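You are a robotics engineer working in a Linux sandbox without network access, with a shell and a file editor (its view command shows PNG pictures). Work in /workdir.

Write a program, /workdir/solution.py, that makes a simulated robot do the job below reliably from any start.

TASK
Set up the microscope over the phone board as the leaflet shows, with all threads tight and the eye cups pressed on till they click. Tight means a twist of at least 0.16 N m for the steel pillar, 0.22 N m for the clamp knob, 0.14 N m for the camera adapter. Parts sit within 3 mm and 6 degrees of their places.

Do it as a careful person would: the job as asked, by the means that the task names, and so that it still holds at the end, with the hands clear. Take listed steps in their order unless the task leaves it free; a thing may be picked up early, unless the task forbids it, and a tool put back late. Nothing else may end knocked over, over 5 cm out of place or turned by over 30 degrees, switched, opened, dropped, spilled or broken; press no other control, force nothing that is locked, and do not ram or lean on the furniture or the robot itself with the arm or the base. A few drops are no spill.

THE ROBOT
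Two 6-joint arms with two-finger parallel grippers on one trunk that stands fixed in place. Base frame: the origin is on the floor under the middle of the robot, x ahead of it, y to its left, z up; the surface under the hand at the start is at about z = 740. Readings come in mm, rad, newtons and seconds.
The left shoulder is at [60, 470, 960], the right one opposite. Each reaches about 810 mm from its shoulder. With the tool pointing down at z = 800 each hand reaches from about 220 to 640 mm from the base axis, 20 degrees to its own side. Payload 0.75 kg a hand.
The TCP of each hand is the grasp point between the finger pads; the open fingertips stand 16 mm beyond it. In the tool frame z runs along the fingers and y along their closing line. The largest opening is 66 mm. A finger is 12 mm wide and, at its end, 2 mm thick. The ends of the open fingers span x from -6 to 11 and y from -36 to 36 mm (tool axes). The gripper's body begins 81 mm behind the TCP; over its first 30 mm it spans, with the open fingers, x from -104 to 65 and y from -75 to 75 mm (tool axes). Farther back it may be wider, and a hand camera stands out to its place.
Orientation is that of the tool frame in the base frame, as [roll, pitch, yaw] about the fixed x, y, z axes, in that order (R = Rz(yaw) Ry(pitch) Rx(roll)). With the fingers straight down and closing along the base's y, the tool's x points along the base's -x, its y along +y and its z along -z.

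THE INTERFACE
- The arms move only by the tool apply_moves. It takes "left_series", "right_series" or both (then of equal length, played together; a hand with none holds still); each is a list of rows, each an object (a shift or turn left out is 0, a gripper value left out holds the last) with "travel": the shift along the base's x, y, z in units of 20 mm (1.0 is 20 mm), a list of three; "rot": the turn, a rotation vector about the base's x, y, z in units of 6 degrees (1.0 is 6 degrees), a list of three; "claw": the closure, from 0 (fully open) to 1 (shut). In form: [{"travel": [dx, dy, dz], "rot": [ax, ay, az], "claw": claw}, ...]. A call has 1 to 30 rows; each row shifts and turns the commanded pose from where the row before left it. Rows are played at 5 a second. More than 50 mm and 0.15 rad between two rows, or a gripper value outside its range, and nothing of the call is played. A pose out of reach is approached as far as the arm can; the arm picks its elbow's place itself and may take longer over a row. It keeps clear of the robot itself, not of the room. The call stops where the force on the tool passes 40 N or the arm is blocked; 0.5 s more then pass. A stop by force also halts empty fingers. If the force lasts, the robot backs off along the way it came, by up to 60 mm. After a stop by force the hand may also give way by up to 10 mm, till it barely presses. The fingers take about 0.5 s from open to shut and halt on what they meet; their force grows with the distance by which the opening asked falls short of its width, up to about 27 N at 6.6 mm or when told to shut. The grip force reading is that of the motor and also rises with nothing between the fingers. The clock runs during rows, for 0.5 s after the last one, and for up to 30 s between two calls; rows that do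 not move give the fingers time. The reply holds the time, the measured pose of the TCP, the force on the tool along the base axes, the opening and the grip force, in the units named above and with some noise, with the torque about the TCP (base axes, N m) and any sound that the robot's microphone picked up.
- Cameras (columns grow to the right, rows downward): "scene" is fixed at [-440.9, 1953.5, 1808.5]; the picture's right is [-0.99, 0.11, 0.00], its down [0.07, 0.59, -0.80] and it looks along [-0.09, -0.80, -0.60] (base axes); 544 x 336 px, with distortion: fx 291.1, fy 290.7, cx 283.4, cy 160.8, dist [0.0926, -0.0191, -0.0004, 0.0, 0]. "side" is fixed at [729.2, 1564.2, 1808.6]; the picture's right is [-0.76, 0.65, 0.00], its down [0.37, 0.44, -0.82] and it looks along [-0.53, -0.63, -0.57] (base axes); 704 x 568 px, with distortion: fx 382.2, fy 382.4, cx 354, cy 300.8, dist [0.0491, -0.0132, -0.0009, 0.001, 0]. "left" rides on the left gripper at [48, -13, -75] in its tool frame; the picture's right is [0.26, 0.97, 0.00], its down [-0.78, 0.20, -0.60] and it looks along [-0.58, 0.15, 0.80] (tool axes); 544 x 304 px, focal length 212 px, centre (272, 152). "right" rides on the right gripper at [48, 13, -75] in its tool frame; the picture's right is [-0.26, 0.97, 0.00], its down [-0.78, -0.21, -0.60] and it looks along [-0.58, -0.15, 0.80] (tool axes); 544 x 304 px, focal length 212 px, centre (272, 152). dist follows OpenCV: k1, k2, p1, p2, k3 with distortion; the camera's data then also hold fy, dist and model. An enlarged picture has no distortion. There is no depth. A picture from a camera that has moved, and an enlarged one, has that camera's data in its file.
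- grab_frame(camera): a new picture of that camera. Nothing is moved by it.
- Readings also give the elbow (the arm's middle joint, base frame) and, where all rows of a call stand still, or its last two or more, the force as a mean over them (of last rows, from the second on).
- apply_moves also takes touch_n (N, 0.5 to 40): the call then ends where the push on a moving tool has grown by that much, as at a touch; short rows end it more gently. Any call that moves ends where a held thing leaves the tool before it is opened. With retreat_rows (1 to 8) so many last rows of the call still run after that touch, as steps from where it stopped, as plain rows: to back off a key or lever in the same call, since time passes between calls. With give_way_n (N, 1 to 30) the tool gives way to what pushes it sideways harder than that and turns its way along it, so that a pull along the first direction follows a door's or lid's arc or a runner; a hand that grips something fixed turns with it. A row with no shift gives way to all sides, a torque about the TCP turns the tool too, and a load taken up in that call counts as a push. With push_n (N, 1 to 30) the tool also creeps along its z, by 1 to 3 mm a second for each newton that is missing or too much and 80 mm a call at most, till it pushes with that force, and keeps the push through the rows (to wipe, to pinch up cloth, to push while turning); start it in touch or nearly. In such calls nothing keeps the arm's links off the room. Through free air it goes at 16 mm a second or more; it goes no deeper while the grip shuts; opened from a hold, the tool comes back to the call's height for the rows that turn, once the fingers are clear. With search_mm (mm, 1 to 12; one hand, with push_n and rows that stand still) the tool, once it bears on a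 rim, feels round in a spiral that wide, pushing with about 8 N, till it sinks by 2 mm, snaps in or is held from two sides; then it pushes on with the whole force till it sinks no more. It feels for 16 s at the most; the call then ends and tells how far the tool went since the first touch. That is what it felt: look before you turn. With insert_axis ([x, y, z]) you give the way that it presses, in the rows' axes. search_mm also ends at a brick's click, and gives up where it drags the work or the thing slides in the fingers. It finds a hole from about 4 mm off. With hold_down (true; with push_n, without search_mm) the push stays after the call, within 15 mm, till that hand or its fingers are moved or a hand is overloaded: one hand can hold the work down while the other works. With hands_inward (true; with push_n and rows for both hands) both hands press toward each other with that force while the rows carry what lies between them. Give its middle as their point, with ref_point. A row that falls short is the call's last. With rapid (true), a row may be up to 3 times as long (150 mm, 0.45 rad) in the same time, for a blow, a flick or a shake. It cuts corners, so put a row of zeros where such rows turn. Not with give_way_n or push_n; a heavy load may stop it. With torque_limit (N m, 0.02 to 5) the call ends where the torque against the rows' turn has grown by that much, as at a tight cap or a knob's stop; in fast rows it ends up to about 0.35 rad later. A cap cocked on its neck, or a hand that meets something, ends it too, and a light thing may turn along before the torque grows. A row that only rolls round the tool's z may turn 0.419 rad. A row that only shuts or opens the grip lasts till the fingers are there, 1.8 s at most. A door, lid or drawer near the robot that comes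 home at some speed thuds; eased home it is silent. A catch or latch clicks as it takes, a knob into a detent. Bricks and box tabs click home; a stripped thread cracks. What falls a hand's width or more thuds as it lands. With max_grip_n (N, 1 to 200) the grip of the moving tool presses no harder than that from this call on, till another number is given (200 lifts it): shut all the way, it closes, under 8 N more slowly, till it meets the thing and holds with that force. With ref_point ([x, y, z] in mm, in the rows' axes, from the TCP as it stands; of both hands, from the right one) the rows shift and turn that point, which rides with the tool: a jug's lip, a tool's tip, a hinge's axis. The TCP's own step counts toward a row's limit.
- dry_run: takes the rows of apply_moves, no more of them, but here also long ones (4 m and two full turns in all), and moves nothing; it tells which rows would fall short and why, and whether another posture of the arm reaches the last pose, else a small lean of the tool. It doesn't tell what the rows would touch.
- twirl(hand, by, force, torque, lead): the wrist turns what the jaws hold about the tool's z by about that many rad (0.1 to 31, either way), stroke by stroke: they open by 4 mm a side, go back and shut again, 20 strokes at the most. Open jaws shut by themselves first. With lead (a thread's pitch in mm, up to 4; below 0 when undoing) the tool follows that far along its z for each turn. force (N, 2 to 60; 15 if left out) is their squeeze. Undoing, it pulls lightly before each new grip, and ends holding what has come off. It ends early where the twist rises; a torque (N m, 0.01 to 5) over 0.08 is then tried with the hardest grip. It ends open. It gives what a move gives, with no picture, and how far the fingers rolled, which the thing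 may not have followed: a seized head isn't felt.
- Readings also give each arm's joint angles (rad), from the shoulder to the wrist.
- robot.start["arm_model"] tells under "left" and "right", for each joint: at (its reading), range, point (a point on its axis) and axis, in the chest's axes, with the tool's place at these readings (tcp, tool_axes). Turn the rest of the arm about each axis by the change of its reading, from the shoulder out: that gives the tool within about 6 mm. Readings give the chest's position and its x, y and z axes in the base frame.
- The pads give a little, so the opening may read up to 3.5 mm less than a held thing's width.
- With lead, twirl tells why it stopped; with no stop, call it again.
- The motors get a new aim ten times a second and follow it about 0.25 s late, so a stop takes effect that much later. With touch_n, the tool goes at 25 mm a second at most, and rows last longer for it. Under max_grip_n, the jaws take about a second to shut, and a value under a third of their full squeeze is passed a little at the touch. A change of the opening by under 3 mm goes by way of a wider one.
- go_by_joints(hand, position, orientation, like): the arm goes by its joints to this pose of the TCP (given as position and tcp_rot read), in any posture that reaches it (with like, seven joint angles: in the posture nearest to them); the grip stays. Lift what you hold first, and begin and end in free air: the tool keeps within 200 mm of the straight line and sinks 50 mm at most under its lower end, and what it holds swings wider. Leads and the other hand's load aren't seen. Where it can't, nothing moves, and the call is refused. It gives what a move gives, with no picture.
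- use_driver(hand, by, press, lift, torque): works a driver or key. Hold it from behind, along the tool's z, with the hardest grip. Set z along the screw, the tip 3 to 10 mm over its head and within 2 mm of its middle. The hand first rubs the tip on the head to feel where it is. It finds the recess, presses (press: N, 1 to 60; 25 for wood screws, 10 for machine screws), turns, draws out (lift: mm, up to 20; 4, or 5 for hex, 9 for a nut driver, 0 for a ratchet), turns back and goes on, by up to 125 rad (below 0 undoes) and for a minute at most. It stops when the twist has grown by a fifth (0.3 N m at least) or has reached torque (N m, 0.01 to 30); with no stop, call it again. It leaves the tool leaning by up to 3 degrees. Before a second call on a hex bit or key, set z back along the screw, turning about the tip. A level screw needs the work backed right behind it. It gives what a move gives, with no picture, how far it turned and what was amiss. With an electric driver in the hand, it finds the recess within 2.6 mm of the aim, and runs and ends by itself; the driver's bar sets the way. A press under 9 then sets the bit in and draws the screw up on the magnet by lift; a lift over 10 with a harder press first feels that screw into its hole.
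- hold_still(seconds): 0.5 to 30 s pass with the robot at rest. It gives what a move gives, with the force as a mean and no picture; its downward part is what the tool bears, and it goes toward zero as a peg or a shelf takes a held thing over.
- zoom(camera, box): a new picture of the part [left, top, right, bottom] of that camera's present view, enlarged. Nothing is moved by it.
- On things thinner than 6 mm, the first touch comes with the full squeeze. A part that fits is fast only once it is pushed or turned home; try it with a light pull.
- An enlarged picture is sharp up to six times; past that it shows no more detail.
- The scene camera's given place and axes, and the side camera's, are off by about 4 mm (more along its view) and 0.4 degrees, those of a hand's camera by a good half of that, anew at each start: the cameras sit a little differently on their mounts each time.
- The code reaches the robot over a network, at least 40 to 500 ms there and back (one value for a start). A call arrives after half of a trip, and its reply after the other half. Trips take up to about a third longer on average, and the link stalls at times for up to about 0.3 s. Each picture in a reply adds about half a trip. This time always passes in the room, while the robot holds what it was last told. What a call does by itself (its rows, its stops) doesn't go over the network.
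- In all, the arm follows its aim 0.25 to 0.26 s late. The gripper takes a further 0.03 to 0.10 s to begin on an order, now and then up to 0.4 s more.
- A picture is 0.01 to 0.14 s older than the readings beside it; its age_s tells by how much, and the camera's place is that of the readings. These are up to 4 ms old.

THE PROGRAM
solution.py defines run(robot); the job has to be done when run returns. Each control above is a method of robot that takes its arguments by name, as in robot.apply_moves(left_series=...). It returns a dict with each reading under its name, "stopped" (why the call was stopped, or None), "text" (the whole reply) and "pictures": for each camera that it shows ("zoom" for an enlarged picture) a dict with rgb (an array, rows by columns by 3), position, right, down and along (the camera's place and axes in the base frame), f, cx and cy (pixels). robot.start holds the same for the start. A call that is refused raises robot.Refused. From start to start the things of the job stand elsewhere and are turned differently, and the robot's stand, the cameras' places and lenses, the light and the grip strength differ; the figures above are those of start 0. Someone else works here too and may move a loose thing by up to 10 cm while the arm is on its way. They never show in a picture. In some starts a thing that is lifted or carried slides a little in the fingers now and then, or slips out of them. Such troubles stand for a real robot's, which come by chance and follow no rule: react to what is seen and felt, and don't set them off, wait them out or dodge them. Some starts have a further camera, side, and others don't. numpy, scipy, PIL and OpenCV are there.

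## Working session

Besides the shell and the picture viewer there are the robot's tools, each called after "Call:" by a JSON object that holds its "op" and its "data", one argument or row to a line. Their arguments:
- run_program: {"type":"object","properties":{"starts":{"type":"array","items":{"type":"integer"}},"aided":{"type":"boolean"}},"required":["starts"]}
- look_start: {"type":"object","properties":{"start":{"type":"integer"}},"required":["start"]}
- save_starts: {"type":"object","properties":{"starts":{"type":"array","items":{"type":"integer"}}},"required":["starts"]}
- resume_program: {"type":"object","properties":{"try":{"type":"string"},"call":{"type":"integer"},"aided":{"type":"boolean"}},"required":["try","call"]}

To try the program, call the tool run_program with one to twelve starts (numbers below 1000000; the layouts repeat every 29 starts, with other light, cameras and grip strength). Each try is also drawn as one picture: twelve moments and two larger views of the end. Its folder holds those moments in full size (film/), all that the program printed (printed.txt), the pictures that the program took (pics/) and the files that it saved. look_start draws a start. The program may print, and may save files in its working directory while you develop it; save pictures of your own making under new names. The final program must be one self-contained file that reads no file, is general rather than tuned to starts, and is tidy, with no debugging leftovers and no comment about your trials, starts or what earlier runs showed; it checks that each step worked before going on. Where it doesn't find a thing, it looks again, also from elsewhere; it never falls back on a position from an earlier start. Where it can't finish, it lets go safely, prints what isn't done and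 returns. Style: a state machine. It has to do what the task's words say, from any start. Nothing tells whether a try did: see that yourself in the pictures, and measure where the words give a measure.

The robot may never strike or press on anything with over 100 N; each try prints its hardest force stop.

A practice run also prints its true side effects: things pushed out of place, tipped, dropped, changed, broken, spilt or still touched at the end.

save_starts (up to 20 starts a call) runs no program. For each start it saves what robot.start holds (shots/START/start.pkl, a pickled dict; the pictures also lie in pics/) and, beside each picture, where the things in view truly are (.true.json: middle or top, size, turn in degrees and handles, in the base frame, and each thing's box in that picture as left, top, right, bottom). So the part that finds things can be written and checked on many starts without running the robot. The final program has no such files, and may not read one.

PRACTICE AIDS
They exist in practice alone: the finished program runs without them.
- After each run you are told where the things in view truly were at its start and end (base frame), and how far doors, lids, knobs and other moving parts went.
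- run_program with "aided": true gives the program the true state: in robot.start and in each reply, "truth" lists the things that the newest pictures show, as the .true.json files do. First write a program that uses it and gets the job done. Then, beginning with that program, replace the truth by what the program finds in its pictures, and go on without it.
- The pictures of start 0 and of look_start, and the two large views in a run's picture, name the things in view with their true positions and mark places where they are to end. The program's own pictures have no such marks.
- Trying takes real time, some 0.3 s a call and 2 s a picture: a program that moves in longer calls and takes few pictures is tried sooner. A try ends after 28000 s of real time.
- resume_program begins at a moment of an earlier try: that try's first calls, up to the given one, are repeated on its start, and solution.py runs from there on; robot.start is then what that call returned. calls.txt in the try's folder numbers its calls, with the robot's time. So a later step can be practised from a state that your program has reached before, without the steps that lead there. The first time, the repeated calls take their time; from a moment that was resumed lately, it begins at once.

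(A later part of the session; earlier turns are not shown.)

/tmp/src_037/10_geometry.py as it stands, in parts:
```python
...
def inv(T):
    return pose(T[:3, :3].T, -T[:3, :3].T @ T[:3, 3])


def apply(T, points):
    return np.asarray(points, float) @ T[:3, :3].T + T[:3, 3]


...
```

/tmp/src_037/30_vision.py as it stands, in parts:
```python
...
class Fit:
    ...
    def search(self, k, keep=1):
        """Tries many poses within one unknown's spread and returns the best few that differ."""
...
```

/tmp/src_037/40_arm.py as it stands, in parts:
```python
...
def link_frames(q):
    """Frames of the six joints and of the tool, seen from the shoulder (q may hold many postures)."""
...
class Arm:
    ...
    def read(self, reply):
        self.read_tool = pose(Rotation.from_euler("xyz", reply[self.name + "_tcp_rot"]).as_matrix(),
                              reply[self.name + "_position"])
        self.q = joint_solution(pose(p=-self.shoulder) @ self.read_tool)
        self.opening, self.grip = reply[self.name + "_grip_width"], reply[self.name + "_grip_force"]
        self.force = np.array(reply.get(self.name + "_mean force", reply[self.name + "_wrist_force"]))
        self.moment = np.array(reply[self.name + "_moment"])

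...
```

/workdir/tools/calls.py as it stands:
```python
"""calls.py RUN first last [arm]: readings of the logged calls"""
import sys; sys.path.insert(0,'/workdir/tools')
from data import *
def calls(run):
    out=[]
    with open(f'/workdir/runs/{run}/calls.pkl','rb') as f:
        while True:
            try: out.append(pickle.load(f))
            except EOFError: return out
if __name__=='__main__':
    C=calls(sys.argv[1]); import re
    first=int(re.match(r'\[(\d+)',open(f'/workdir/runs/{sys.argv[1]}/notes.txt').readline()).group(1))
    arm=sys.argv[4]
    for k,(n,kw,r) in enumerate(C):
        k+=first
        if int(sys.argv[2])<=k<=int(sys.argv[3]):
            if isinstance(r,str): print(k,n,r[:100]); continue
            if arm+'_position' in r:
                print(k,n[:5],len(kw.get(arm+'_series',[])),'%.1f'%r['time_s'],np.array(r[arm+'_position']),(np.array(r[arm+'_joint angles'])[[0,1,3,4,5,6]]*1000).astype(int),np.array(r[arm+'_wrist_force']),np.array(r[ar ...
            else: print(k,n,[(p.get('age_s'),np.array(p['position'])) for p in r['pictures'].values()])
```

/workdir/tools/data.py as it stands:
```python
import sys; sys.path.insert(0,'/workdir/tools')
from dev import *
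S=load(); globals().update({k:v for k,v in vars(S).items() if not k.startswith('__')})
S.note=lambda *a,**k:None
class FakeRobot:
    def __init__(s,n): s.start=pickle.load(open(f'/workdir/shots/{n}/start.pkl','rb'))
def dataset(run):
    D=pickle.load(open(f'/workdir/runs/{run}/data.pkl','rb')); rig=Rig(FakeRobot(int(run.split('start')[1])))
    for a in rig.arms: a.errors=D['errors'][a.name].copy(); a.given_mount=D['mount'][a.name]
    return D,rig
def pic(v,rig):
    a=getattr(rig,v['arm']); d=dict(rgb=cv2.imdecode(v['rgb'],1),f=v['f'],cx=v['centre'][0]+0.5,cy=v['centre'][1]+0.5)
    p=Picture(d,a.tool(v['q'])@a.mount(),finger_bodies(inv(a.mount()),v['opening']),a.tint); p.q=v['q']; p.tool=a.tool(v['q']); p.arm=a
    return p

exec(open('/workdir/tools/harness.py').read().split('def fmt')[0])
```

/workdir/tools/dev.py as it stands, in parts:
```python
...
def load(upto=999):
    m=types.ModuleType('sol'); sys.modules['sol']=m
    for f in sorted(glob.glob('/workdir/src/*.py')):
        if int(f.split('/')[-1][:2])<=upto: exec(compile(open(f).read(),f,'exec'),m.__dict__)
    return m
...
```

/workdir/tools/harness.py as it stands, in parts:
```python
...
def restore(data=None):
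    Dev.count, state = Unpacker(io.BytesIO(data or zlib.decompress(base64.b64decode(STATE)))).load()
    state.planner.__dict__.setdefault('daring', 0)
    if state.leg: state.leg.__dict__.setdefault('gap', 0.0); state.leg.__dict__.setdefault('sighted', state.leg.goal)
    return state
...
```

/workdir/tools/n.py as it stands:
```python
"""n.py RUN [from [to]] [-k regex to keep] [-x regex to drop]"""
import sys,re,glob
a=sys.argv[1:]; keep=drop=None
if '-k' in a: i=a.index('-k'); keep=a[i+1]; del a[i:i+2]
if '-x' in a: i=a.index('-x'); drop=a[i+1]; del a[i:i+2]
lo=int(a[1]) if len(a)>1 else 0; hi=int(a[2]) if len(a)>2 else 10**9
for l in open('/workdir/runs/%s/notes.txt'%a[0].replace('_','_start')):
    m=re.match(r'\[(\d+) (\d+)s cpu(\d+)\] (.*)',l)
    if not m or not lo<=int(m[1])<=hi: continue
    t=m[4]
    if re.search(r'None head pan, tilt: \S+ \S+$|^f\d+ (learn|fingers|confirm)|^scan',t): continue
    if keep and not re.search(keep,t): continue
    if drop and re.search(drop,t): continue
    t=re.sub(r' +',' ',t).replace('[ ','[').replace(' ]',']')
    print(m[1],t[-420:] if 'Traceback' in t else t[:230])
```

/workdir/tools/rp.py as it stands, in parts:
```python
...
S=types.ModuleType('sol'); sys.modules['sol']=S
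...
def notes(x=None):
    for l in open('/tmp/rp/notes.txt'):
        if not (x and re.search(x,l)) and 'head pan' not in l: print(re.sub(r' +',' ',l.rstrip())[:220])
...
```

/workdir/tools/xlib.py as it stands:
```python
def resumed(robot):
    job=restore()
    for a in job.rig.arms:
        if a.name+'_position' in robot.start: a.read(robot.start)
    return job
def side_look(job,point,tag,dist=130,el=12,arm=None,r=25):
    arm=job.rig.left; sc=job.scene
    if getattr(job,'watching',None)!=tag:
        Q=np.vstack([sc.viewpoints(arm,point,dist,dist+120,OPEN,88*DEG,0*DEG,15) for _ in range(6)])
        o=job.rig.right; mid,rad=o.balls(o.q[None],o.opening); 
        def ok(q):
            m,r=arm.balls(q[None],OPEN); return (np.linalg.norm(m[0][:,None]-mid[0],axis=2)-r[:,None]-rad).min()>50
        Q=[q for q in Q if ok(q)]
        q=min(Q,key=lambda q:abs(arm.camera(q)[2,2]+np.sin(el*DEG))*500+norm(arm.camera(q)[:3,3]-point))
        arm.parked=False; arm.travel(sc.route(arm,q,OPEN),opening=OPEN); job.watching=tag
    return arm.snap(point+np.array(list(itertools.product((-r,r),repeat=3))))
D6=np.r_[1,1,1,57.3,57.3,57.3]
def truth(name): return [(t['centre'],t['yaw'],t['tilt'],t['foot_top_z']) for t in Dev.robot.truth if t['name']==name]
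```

View /tmp/m.png

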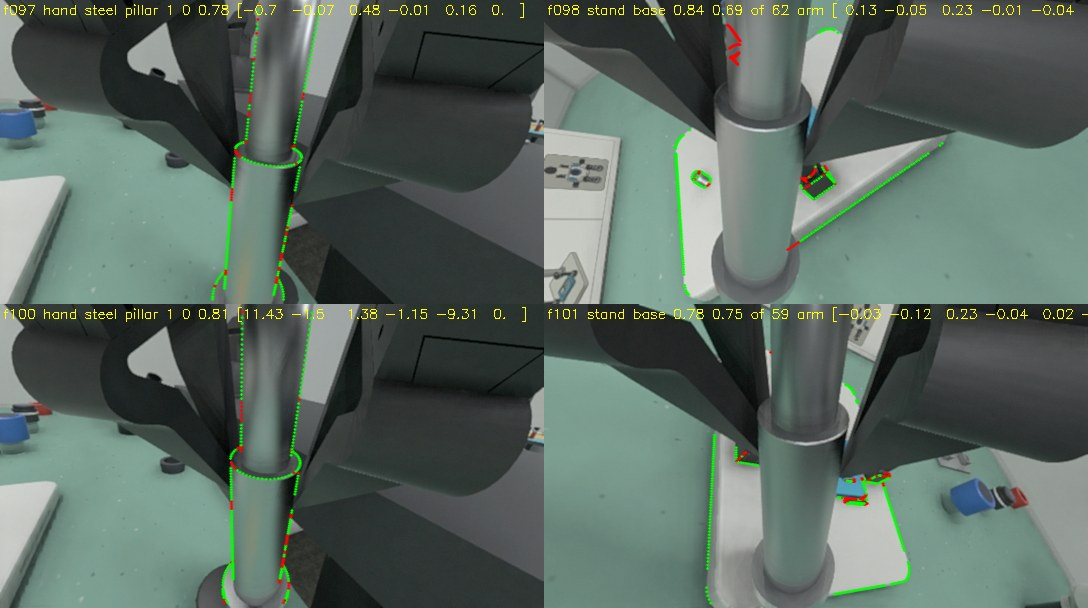

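```bash
cd /workdir && python3 tools/n.py 037_4 140 340 -k 'plan .*total|table|close|crept|TROUBLE|lay|try|CHECK|hand phone board' | awk '!/hand phone/ || n++<3' | cut -c1-150; python3 tools/n.py 037_1 660 700 -k 'found|table|TROUBLE' | cut -c1-150;  python3 tools/n.py 037_1 0 100 -k 'found clamp'
```

```text
144 f050 stand base 0.85 0.85 of 86 arm [-0.48 -0.11 0.8 -0.01 -0.1 -0.11] play [-0.02 -0. 0.05 -0. -0.03 -0.] swivel []
147 try 0 [0. 0.] [-0.4 -0.43 1.43]
149 f052 stand base 0.86 0.86 of 93 arm [0.04 -0.03 0.89 -0.03 -0.11 -0.07] play [-0. 0. 0.05 -0.01 -0.02 -0.] swivel []
149  lay [0.29 0.23 1.1] 0 [-3.1 -2.8 3.4]
152 f053 stand stage mat 0.89 0.91 of 117 arm [0.25 0.35 1. -0.05 -0.15 -0.02] play [0.24 -0.44 0.21 -0.12 -0.09 0.07] swivel []
152 CHECK stage mat [0.24 -0.44 0.21 -0.12 -0.09 0.07] [([503.0, -65.0, 763.0], 90.0, 0, [758.0, 767.0])]
152 plan phone board right tilt 32 hold 6 total 9.04 pick 1.87 put 5.53 stop 0 [503.62 -67.27 766.]
155 f054 table phone board 0.96 [-1.87 -0.35 -0.3 -0.39 -0.05 -0.45]
158 crept -0.25 [0.46 0.09 0.25] 0.67 [-3.9 -7.6 0.7]
160 close 25.00 26 20.90
162 f055 hand phone board 1 0 0.94 [0.15 0.73 0.04 0.25 -1.04 -0.15] open 24.70
165 f056 hand phone board 1 0 0.87 [-0.02 -0.24 0.11 -0.02 -0.29 0.01] open 24.70
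165 f057 stand stage mat 0.79 0.80 of 83 arm [-0.08 -0.68 1.03 -0.05 -0.01 -0.03] play [0.05 0.24 0.05 0. -0.04 -0.02] swivel []
168 try 0 [0. 0.] [0.15 -0.44 3.12]
170 f058 hand phone board 1 0 0.92 [0.05 0.29 -0.22 -0.06 -0.01 -0.08] open 24.70
170 f059 stand stage mat 0.84 0.80 of 92 arm [-0.12 0.13 1.02 -0.08 -0.05 -0.03] play [0.17 0.09 0.01 0.05 -0.02 0.18] swivel []
170  lay [1.35 -0.1 2.34] 1.13 [-1.9 -2.7 4.6]
173 f061 stand stage mat 0.87 0.86 of 89 arm [0.09 0.15 0.94 -0.07 -0.01 -0.] play [-0.04 -0.13 0. 0.01 -0.04 -0.16] swivel []
178 try 1 [-0. 0.] [0.65 0.36 6.41]
180 f063 stand stage mat 0.87 0.84 of 81 arm [0.01 -0.3 1.31 0. -0.08 0.04] play [0.12 0.33 -0.11 0.1 0. -0.28] swivel []
180  lay [-0.16 1.69 1.94] 1.13 [-2.9 -1. 4.4]
183 f065 stand stage mat 0.84 0.84 of 85 arm [0.29 -0.21 1.08 -0.03 -0.01 0.02] play [-0. -0.13 0.03 0.01 -0.04 -0.01] swivel []
186 try 2 [0. -0.] [-0.05 -0.16 2.65]
188 f067 stand stage mat 0.77 0.77 of 93 arm [-0.18 0.94 0.94 -0.23 0.03 -0.05] play [0.05 0.09 -0.04 0.12 0.05 0.02] swivel []
188  lay [0.38 0.8 2.4] 1.13 [-7.2 -4.6 12.2]
191 f069 stand stage mat 0.87 0.86 of 89 arm [0.02 -0.52 0.98 -0.06 -0.03 -0.01] play [-0.05 -0.2 0.01 0.02 -0.04 0.09] swivel []
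194 try 3 [0. 0.] [-0.43 0.32 2.92]
196 f071 stand stage mat 0.86 0.82 of 80 arm [0.05 -0.6 0.92 -0.07 -0.07 0.03] play [0.04 0.27 -0.08 0.08 -0.01 -0.09] swivel []
196  lay [-0.14 1.99 2.58] 1.13 [-5.2 -2.7 5.1]
199 f073 stand stage mat 0.88 0.88 of 89 arm [0.06 0.15 1.08 -0.05 -0. -0.01] play [-0.06 -0.18 0.01 0.01 -0.04 0.07] swivel []
202 try 4 [-0. -0.] [-0.32 -0.5 2.52]
204 f075 stand stage mat 0.86 0.84 of 80 arm [-0.07 -0.38 1.23 -0.01 -0.05 0.05] play [0.06 0.4 -0.08 0.06 -0.01 -0.11] swivel []
204  lay [0.08 2.71 2.01] 1.13 [-4.2 -0.7 4.5]
207 f077 stand stage mat 0.87 0.86 of 88 arm [0.16 0.09 1.2 0.06 0.01 0.03] play [-0.04 -0.02 0.04 -0.01 -0.04 0.04] swivel []
210 try 5 [0. -0.] [-0.14 -0.22 3.33]
212 f079 stand stage mat 0.86 0.83 of 89 arm [-0.33 -0.1 1.01 -0.09 -0.09 -0.] play [0.05 0.18 -0.01 -0.06 -0.04 0.22] swivel []
212  lay [0.98 0.83 2.44] 1.13 [-3. -1.2 3.8]
215 f081 stand stage mat 0.86 0.87 of 89 arm [0.16 0.47 1.1 0.01 -0.01 -0.02] play [-0.07 -0.28 0.02 0.03 -0.04 -0.14] swivel []
215 TROUBLE put the phone board does not go in
219 f082 stand base 0.91 0.90 of 126 arm [0.27 0.01 0.24 -0.01 -0.08 -0.] play [0.08 0.35 0.01 -0. -0.01 -0.06] swivel []
219 f083 stand base 0.91 0.90 of 126 arm [0.26 -0.03 0.24 -0.02 -0.08 0.] play [0. 0.01 0.01 -0. -0.01 0.] swivel []
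222 f085 stand stage mat 0.88 0.86 of 88 arm [0.02 -0.69 0.99 -0.07 -0.02 0.01] play [0.03 -0.08 0.02 0.01 -0.04 -0.04] swivel []
225 try 0 [0. 0.] [-0.2 -0.62 3.39]
227 f087 stand stage mat 0.86 0.83 of 99 arm [0.02 -0.5 1.15 -0.01 -0.03 0.05] play [0.1 0.26 -0. 0.1 0. -0.09] swivel []
227  lay [2.19 0.94 2.49] 1.15 [-1.6 -2.8 7.2]
230 f089 stand stage mat 0.89 0.88 of 91 arm [-0.06 0.38 1.03 -0.08 -0.04 -0.03] play [-0.14 -0.25 0.02 0. -0.03 0.16] swivel []
233 try 1 [-0. 0.] [-0.52 -0.09 2.63]
235 f091 stand stage mat 0.86 0.84 of 89 arm [-0.06 -0.18 1.13 -0.06 -0.07 0.01] play [0.07 0.4 -0.05 -0. -0.04 0.06] swivel []
235  lay [0.94 2.56 2.21] 1.15 [-1.5 -1.5 2.8]
238 f093 stand stage mat 0.87 0.87 of 88 arm [-0.1 0.06 1.14 -0.02 -0. 0.01] play [-0.03 -0.16 0.02 0. -0.04 -0.15] swivel []
241 try 2 [0. -0.] [0.67 0.49 2.62]
243 f095 stand stage mat 0.88 0.85 of 105 arm [0.21 -0.19 1. -0.06 -0.03 0.] play [0.06 0.22 0.03 0.04 0. 0.08] swivel []
243  lay [-0.45 0.88 2.53] 1.15 [-2.5 -0.4 2.5]
246 f097 stand stage mat 0.87 0.87 of 89 arm [-0.1 0.28 0.94 -0.05 0.01 -0.03] play [-0.06 -0.32 0.01 0.01 -0.03 -0.] swivel []
249 try 3 [0. 0.] [-0.06 0.02 4.64]
251 f099 stand stage mat 0.86 0.83 of 90 arm [0.09 -0.21 0.9 -0.04 -0.01 0.02] play [0.03 0.28 -0.1 0.09 -0. -0.08] swivel []
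251  lay [1.06 3.08 2.39] 1.15 [-4.8 -3.3 6.9]
254 f101 stand stage mat 0.87 0.87 of 88 arm [0.07 0.18 0.88 -0.05 0. -0.02] play [-0.03 -0.15 0.02 0.01 -0.04 0.06] swivel []
257 try 4 [-0. -0.] [0.4 0.77 2.79]
259 f103 stand stage mat 0.85 0.83 of 88 arm [0.02 -0.18 0.95 -0.07 -0.01 -0.01] play [0.09 0.22 -0.06 0.04 -0.02 -0.03] swivel []
259  lay [1.49 2.1 2.6] 1.15 [-0.6 0.5 1.]
262 f105 stand stage mat 0.88 0.88 of 90 arm [0.02 0.06 0.97 -0.05 0.01 -0.02] play [-0.1 -0.15 0.01 0. -0.04 0.05] swivel []
265 try 5 [0. -0.] [-0.55 0.3 2.83]
267 f107 stand stage mat 0.85 0.84 of 105 arm [-0.09 -0.33 1.07 -0.05 0. 0.04] play [0.03 0.33 0.01 0.1 0.01 0.12] swivel []
267  lay [0.7 1.56 2.1] 1.15 [-0.9 -0.3 2.]
270 f109 stand stage mat 0.83 0.84 of 89 arm [0.08 0.27 1.14 -0.02 -0.01 0.03] play [-0.02 -0.11 0.03 0.03 -0.04 -0.24] swivel []
270 TROUBLE put the phone board does not go in
274 f110 stand base 0.88 0.87 of 149 arm [0.36 -0.05 0.75 -0.04 -0.16 0.01] play [-0.03 0.32 0.04 -0.01 -0.01 0.07] swivel []
274 f111 stand base 0.88 0.87 of 149 arm [0.36 -0.09 0.75 -0.05 -0.16 0.] play [-0. 0.01 0.04 -0.01 -0.01 -0.] swivel []
282 f113 table phone board 0.96 [-0.02 -0.29 -2.46 -0.3 -0.15 0.55]
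282 plan phone board right tilt 12 hold 4 total 6.87 pick 2.51 put 4.12 stop 0 [504.07 -66.35 766.]
285 f114 table phone board 0.97 [0.2 0.22 -0.11 -0.27 -0.15 -0.03]
288 crept 0.21 [-1.57 0.64 0.6] 1.98 [-2.5 -1.1 5.9]
290 crept 0.21 [-0.98 -0.08 0.68] 1.33 [-1.9 -1.2 6.1]
292 close 25.00 26 20.40
297 f117 stand stage mat 0.89 0.89 of 81 arm [-0.16 -0.12 1.11 -0. -0.06 -0.06] play [-0.16 -0.08 0.01 -0.01 -0. 0.06] swivel []
302 try 0 [0. 0.] [-0.7 0.21 3.04]
304 f119 stand stage mat 0.89 0.88 of 97 arm [-0.12 0. 1.09 0.08 0.02 -0.05] play [-0.52 -0.29 -0.08 0.1 0.05 0.09] swivel []
304  lay [1.8 0.44 0.5] 0 [-0.6 -1.6 2.3]
307 f121 stand stage mat 0.88 0.89 of 81 arm [0.06 -0.12 0.94 -0.06 -0.05 0.03] play [0.02 -0.12 0.02 -0.01 -0.01 0.28] swivel []
310 try 1 [-0. 0.] [-0.09 -0.76 1.88]
312 f123 stand stage mat 0.88 0.89 of 99 arm [0.14 0.05 0.97 -0.01 -0.03 -0.07] play [0.07 -0.02 0.02 -0.04 -0.01 0.21] swivel []
312  lay [0.61 0.12 -0.07] 0 [-7.8 -6.9 4.5]
315 f124 stand phone board 0.93 0.92 of 136 arm [0.1 0.09 0.86 -0.06 -0.12 0.04] play [0.61 -0.09 -0.23 0.01 -0.14 -0.41] swivel []
315 CHECK phone board [0.61 -0.09 -0.23 0.01 -0.14 -0.41] [([504.0, -65.0, 768.0], -90.0, 0, [766.0, 771.0])]
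315 plan spot lamp right tilt 70 hold 26 total 14.91 pick 3.06 put 2.61 stop 72 [502.8 -132.89 758.7]
318 f125 table spot lamp 0.82 [2.43 4.06 2.1 2.34 -1.08 -3.48]
322 crept 1.97 [-0.26 -0.27 0.76] 1.05 [-5.6 -2.5 2.8]
324 close 13.00 13.80 20.50
329 f128 stand base 0.86 0.82 of 131 arm [0.63 0.15 0.96 -0.14 0.05 -0.] play [0.03 0.01 0.07 -0.06 0.03 0.] swivel []
332 try 0 [0. 0.] [0.5 0.71 17.17]
668 f149 table clamp knob 0.02 [-1.04 1.51 0.17 -0.05 -0.03 0.]
668 TROUBLE take the clamp knob is not where it was
682 found clamp knob [258.99 6.43 740.24] 785.48 0.78
685 f156 table clamp knob 0.83 [-0.61 -1.28 0.24 0.21 0.04 0.]
98 found clamp knob [286.52 -44.67 740.45] 2923.33 0.80
```

```bash
cd /workdir && cat > /tmp/a.py <<'E'
from rp import *
for run in sorted(glob.glob('/workdir/runs/03[67]*')):
    name=run.split('/')[-1]
    L=open(run+'/notes.txt').read().split('\n')
    for f in sorted(glob.glob(run+'/state_*_put*.pkl')):
        c=int(re.search(r'state_(\d+)',f)[1])
        if c>450: continue
        job=S.restore(open(f,'rb').read()); leg=job.leg
        if leg.thing.name!='phone board' or not leg.target.host: continue
        tips=S.apply(S.inv(leg.arm.held.T),[(x,y,16) for x in(-1.3,8.6) for y in (-13,13)])[:,2]
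        lays=[]
        for l in L:
            m=re.match(r'\[(\d+) .*\]   lay \[(.*?)\]',l)
            if m and int(m[1])>c: lays.append((int(m[1]),[float(x) for x in m[2].split()]))
            m=re.match(r'\[(\d+) .*STATE (release|recover)',l)
            if m and int(m[1])>c: break
        A=np.array([l[1] for l in lays])
        print(name,leg.arm.name[0],'tilt %3d'%leg.hold.tilt,'tip z %.1f %.1f'%(tips[:2].min(),tips[2:].min()),'n',len(A),'foot z',A[:5,2],'xy',abs(A[:5,:2]).max(1))
E
tools/py /tmp/a.py
```

```text
036_start0 r tilt  12 tip z 4.0 1.9 n 1 foot z [0.22] xy [0.49]
036_start10 l tilt -25 tip z -2.0 2.1 n 12 foot z [3.18 2.94 3.09 3.33 3.23] xy [0.61 1.12 1.5  2.21 1.6 ]
036_start10 l tilt -25 tip z -1.9 2.1 n 12 foot z [2.78 2.77 2.7  3.02 2.6 ] xy [1.31 1.91 1.21 1.22 1.84]
036_start10 l tilt  32 tip z 6.4 1.1 n 3 foot z [0.93 1.16 0.04] xy [0.91 0.94 0.6 ]
036_start12 r tilt  12 tip z 3.8 1.1 n 3 foot z [-0.55 -0.22 -0.68] xy [1.11 1.2  0.63]
036_start13 r tilt  12 tip z 4.6 2.8 n 2 foot z [-0.07  0.18] xy [0.93 0.62]
036_start16 l tilt  32 tip z 4.9 -0.4 n 1 foot z [0.66] xy [0.72]
036_start2 r tilt  12 tip z 3.0 1.1 n 3 foot z [-0.34 -0.74 -0.35] xy [0.82 1.   0.38]
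036_start3 r tilt  12 tip z 3.1 1.1 n 2 foot z [ 0.45 -0.8 ] xy [1.49 0.39]
037_start0 r tilt  12 tip z 2.6 0.6 n 2 foot z [ 1.13 -0.03] xy [1.55 0.49]
037_start1 r tilt   0 tip z 0.8 0.8 n 1 foot z [-0.5] xy [0.33]
037_start13 r tilt  12 tip z 2.6 0.7 n 1 foot z [-0.61] xy [0.55]
037_start3 r tilt  12 tip z 3.0 0.9 n 3 foot z [ 0.56 -0.77 -0.78] xy [2.51 0.91 0.17]
037_start4 r tilt  32 tip z 3.2 -2.0 n 6 foot z [2.34 1.94 2.4  2.58 2.01] xy [1.35 1.69 0.8  1.99 2.71]
037_start4 r tilt  32 tip z 3.3 -1.9 n 6 foot z [2.49 2.21 2.53 2.39 2.6 ] xy [2.19 2.56 0.88 3.08 2.1 ]
037_start4 r tilt  12 tip z 2.9 0.9 n 2 foot z [ 0.5  -0.07] xy [1.8  0.61]
037_start5 r tilt  42 tip z 4.9 -1.6 n 1 foot z [2.] xy [0.55]
037_start6 r tilt   0 tip z 0.4 0.4 n 1 foot z [-0.64] xy [0.63]
037_start7 l tilt  42 tip z 5.8 -0.8 n 2 foot z [1.35 1.52] xy [1.5  0.69]
```

```bash
cd /workdir && python3 tools/calls.py 037_start4 156 162 right | cut -c1-160; cat > /tmp/a.py <<'E'
from rp import *
def moves(run):
    out=[]
    with open(f'{run}/moves.pkl','rb') as f:
        while True:
            try: out.append(pickle.load(f))
            except EOFError: return out
D=[]
for run in sorted(glob.glob('/workdir/runs/037*')):
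    M={m['n']:m for m in moves(run)}
    for l in open(run+'/notes.txt'):
        m=re.match(r'\[(\d+) .*\] close ',l)
        if m:
            n=int(m[1]); a,b,c=M[n-2],M[n-1],M[n]
            if a['state'].split()[0]!='take': continue
            P=[S.link_frames(x['q'])[6][:3,3] for x in(a,b,c)]; G=S.link_frames(a['goal'])[6][:3,3]
            D.append(np.r_[P[0]-G,P[1]-P[0],P[2]-P[1],P[2]-G,a['q'][2],(c['q']-a['q'])*1000,a['trim']*1000])
D=np.array(D); print(len(D))
for k,n in enumerate(('lag','first','second','total')): print(n,D[:,3*k:3*k+3].mean(0),D[:,3*k:3*k+3].std(0),abs(D[:,3*k:3*k+3]).max(0))
print('dq',D[:,13:19].mean(0),D[:,13:19].std(0))
print(np.sort(D[:,11])[:12],np.sort(D[:,11])[-12:])
E
tools/py /tmp/a.py
```

```text
156 apply 4 359.2 [335.1 127.3 782.4] [1063 1037  897  363  777 -862] [-3.6 -7.9  1.3] [ 0.06 -0.05 -0.01] 42.2 0.1 
157 apply 5 361.1 [333.8 135.5 769.6] [1072 1091  833  361  782 -850] [-3.1 -7.   1.4] [-0.05  0.07  0.05] 42.2 0.0 
158 apply 5 363.1 [334.2 139.8 763.8] [1073 1126  780  356  801 -838] [-3.9 -7.6  0.7] [ 0.01 -0.02 -0.03] 42.2 0.0 
159 apply 1 364.3 [334.9 139.8 763. ] [1073 1126  785  353  792 -838] [ 3.4  5.4 -1.9] [ 0.08 -0.03 -0.02] 27.7 0.0 
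160 apply 1 366.0 [334.2 139.1 762.2] [1073 1126  785  353  796 -838] [ 0.5 -0.5  0.6] [0.02 0.03 0.06] 25.0 20.9 
161 apply 5 367.9 [334.1 138.3 785.9] [1073 1084  787  333  841 -819] [ 0.1 -0.2 -3.1] [ 0.06 -0.01  0.  ] 24.7 21.1 
162 zoom [(0.044, array([329.5,  58.7, 827.1]))]
192
lag [ 0.04 -0.07  0.1 ] [0.6  0.56 0.74] [2.78 1.74 4.52]
first [ 0.03 -0.02  0.03] [0.57 0.47 0.53] [2.8 2.2 3. ]
second [ 0.01 -0.03  0.08] [0.33 0.31 0.22] [1.2 0.9 1.1]
total [ 0.08 -0.12  0.2 ] [0.84 0.74 0.92] [3.48 3.14 4.12]
dq [-0.02 -0.16 -0.58 -0.28  0.45 -0.02] [0.91 1.2  2.46 3.92 4.12 3.02]
[-2.07 -1.86 -1.85 -1.43 -1.41 -1.38 -1.36 -1.26 -1.22 -1.18 -1.02 -0.99] [1.66 1.82 1.84 1.93 2.01 2.19 2.36 2.37 2.52 2.57 2.79 4.12]
```

```bash
cd /workdir && f() { echo "== $1"; python3 tools/n.py $1 $2 $3 -k 'plan .*total|table|close|crept|TROUBLE|hand |lifted|found|try' | cut -c1-160; }; f 037_6 225 262; f 037_0 968 1005; f 037_13 570 605; f 037_3 245 300; f 037_0 213 250
```

```text
== 037_6
228 f069 table spot lamp 0.81 [-0.76 -1.08 0.31 -0.46 0.76 4.14]
228 plan spot lamp right tilt 50 hold 70 total 14.86 pick 2.86 put 3.29 stop 78 [502.96 -60.1 758.7]
231 f070 table spot lamp 0.86 [-0.32 1.18 -0.29 2.56 -0.33 -1.45]
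235 crept 3.32 [0.29 1.75 0.33] 1.89 [-1.7 1.1 3.5]
237 crept 3.32 [0.69 0.57 0.13] 1.04 [-1.4 1.1 3.5]
239 close 14.10 13.80 29.20
240 lifted lag [-0.12 1.84 -3.19 1.22 4.48 -4.78] [4.2 0.3 -2.4]
241 f071 hand spot lamp 1 0 0.72 [1.83 -0.14 0.19 -2.2 -4.54 -1.21] open 14.00
244 f072 hand spot lamp 1 0 0.42 [-1. 2.44 0.57 2.54 1.19 0.06] open 12.50
244 f073 hand spot lamp 3 0 0.52 [-0.27 11.22 1.23 16.97 0.79 -1.51] open 12.50
244 f074 hand spot lamp 3 18 0.61 [-0.43 8.96 6.29 19.5 2.02 -1.13] open 12.50
244 TROUBLE hover the spot lamp sits badly in the hand
250 f078 hand spot lamp 1 0 0.56 [-0.19 -0.21 -1.47 -2.3 0.97 0.19] open 12.50
250 f079 hand spot lamp 3 0 0.62 [-0.29 -0.89 -1.63 -3.21 1.11 0.29] open 12.50
257 f080 table spot lamp 0.87 [-1.4 -3.55 -2.5 -1.61 4.54 -0.67]
257 plan spot lamp right tilt 50 hold 70 total 23.44 pick 2.59 put 9.29 stop 78 [503.16 -59.97 758.7]
260 f081 table spot lamp 0.81 [0.1 2.07 -0.69 3.33 0.56 -0.55]
== 037_0
969 f200 table microscope head 0.81 [0.45 0.36 1.27 0.78 0.06 -0.21]
974 close 25.40 25.80 27.30
975 lifted lag [-0.95 -3.24 3.31 -1.43 -4.63 -7.14] [0.6 -0.3 -6.7]
976 f201 hand microscope head 1 0 0.70 [-0.45 -1.07 -0.24 -0.24 0.21 -0.12] open 25.40
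980 f202 hand microscope head 1 0 0.44 [0.57 9.29 -2.45 5.6 -0.21 -1.11] open 25.30
980 f203 hand microscope head 3 0 0.43 [0.4 9.45 -2.55 5.63 -0.14 -1.22] open 25.30
980 f204 hand microscope head 3 18 0.26 [-2.71 -55.34 8.12 -29.52 1.08 -1.62] open 25.30
980 f205 hand microscope head 3 -18 0.68 [-0.39 29.02 3.07 15.53 0.57 -3.78] open 25.30
980 TROUBLE hover the microscope head sits badly in the hand
986 f209 hand microscope head 1 0 0.71 [-0.04 2.1 0.33 1.15 0.14 -0.89] open 25.30
991 f210 table microscope head 0.75 [0.44 2. 0.01 0.43 -0.17 -2.28]
991 plan microscope head right tilt 32 hold 31 total 0.63 pick 0.20 put 0.22 stop 0 [505.16 -48.84 852.3]
994 f211 table microscope head 0.77 [0.2 0.01 -0.25 0.02 0.03 -0.2]
999 close 25.70 25.80 26.50
1000 lifted lag [-0.65 -0.64 -4.02 -2.7 -0.13 -8.6] [0.8 0.8 -7.8]
1001 f212 hand microscope head 1 0 0.74 [0.72 -0.43 0.16 -0.02 -0.41 -0.16] open 25.70
1004 f213 hand microscope head 1 0 0.77 [3.8 6.77 -0.26 3.63 -2.09 -1.89] open 25.30
== 037_13
575 close 32.40 32 26.70
576 lifted lag [-0.51 -8.83 1.98 -7.15 -4.07 2.69] [0.4 4.9 -6.3]
577 f114 hand focus arm 1 0 0.84 [6.14 0.19 1.21 0.36 -10.59 0.05] open 31.90
583 f117 hand focus arm 1 0 0.69 [0.98 -0.01 0.13 -0.02 -1.46 0.02] open 31.90
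583 TROUBLE hover the focus arm sits badly in the hand
589 f121 hand focus arm 1 0 0.80 [2.04 -0.13 0.39 -0.08 -3.34 0.04] open 31.90
594 f122 table focus arm 0.83 [0.11 0.19 0.11 0.05 0.03 -0.07]
594 plan focus arm right tilt 42 hold 7 total 7.31 pick 0.09 put 6.86 stop 0 [596.01 -63.95 878.3]
597 f123 table focus arm 0.82 [0.14 -0.41 0.04 0. -0.04 -0.03]
602 close 32.00 32 27.20
603 lifted lag [-0.4 -0.44 -6.82 0.71 4.62 -10.05] [5.1 0.8 -6.5]
604 f124 hand focus arm 1 0 0.74 [-0.03 0.36 -0.11 0.44 -0.21 0.47] open 32.00
== 037_3
245 f082 table spot lamp 0.75 [-1.18 -2.26 -0.85 -1.13 -0.1 -0.07]
249 crept -1.54 [-0.25 -2.42 2.35] 3.73 [-7. -6.9 18.]
252 crept -1.54 [-0.15 -1.82 1.95] 2.87 [-7.5 -8.6 17.9]
254 crept -1.54 [0.75 -2.42 1.85] 3.42 [-11.7 -12.1 26.1]
256 crept -1.54 [0.95 -1.73 1.94] 3.03 [-10.2 -12.3 28.9]
258 close 12.50 13.80 32.90
259 lifted lag [-1.96 -5.6 2.57 -15.5 0.31 16.82] [0.8 0.2 -2.8]
260 TROUBLE take the spot lamp slipped out
270 found spot lamp [331.92 -317.54 742.77] 693.73 0.85
270 plan spot lamp right tilt -90 hold 8 total 26.50 pick 2.28 put 2.03 stop 14 [383.37 -175.35 745.2]
273 f087 table spot lamp 0.86 [-0.94 1.02 -0.27 1.01 0.56 1.29]
276 crept 3.42 [-0.15 1. -0.17] 1.26 [-1.9 0.7 7.7]
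278 close 12.50 13.80 33.00
279 lifted lag [0.91 0.24 -3. 1.05 -0.02 2.16] [0.9 0.2 -2.4]
280 f088 hand spot lamp 1 0 0.82 [-0.33 2.1 0.04 0.51 0.76 -0.29] open 12.50
283 f089 hand spot lamp 1 0 0.83 [0.12 0.87 0.14 0.77 -0. -0.46] open 12.50
288 f090 table spot lamp 0.87 [0.07 -0.92 -0.29 -0.4 0.42 2.6]
288 plan spot lamp right tilt 50 hold 70 total 14.51 pick 2.38 put 3.27 stop 59 [501.76 0.85 758.7]
292 f091 table spot lamp 0.86 [-0.83 -1.44 0.29 -1.13 -0.38 -4.46]
296 crept 1.93 [-1.12 1.24 1.4] 2.24 [-1.9 -2.4 3.2]
298 crept 1.93 [-1.62 1.14 1.61] 2.80 [-3.3 -1.1 4.1]
300 crept 1.93 [-0.42 0.84 1.3] 1.80 [-1.9 -0.5 5.3]
== 037_0
215 TROUBLE plan no way was found to bring the spot lamp to its place
215 TROUBLE plan no way was found to bring the spot lamp to its place
215 TROUBLE plan no way was found to bring the spot lamp to its place
215 plan spot lamp right tilt -90 hold 184 total 61.55 pick 30.67 put 4.18 stop 154 [297.56 -44.57 745.2]
218 f077 table spot lamp 0.83 [-11.06 7.76 -2.44 3.15 7.53 1.71]
221 crept 0.84 [0.27 0.41 4.76] 4.90 [-11. -1.7 5.9]
223 crept 0.84 [1.44 0.83 4.68] 5.17 [-11.8 -2. 6.9]
226 crept 0.84 [0.39 0.39 4.77] 5.05 [-10.5 -2.4 7.]
228 crept 0.84 [2.29 0.36 4.97] 5.62 [-11.3 -2.1 8.1]
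228 TROUBLE take something is in the right hand's way
242 found spot lamp [672.84 -330.46 753.97] 439.38 0.72
242 plan spot lamp right tilt 130 hold 199 total 38.51 pick 7.66 put 3.02 stop 229 [345.56 -38.57 745.2]
245 f091 table spot lamp 0.84 [-1.38 4.18 -4.74 0.92 0.58 -0.67]
```

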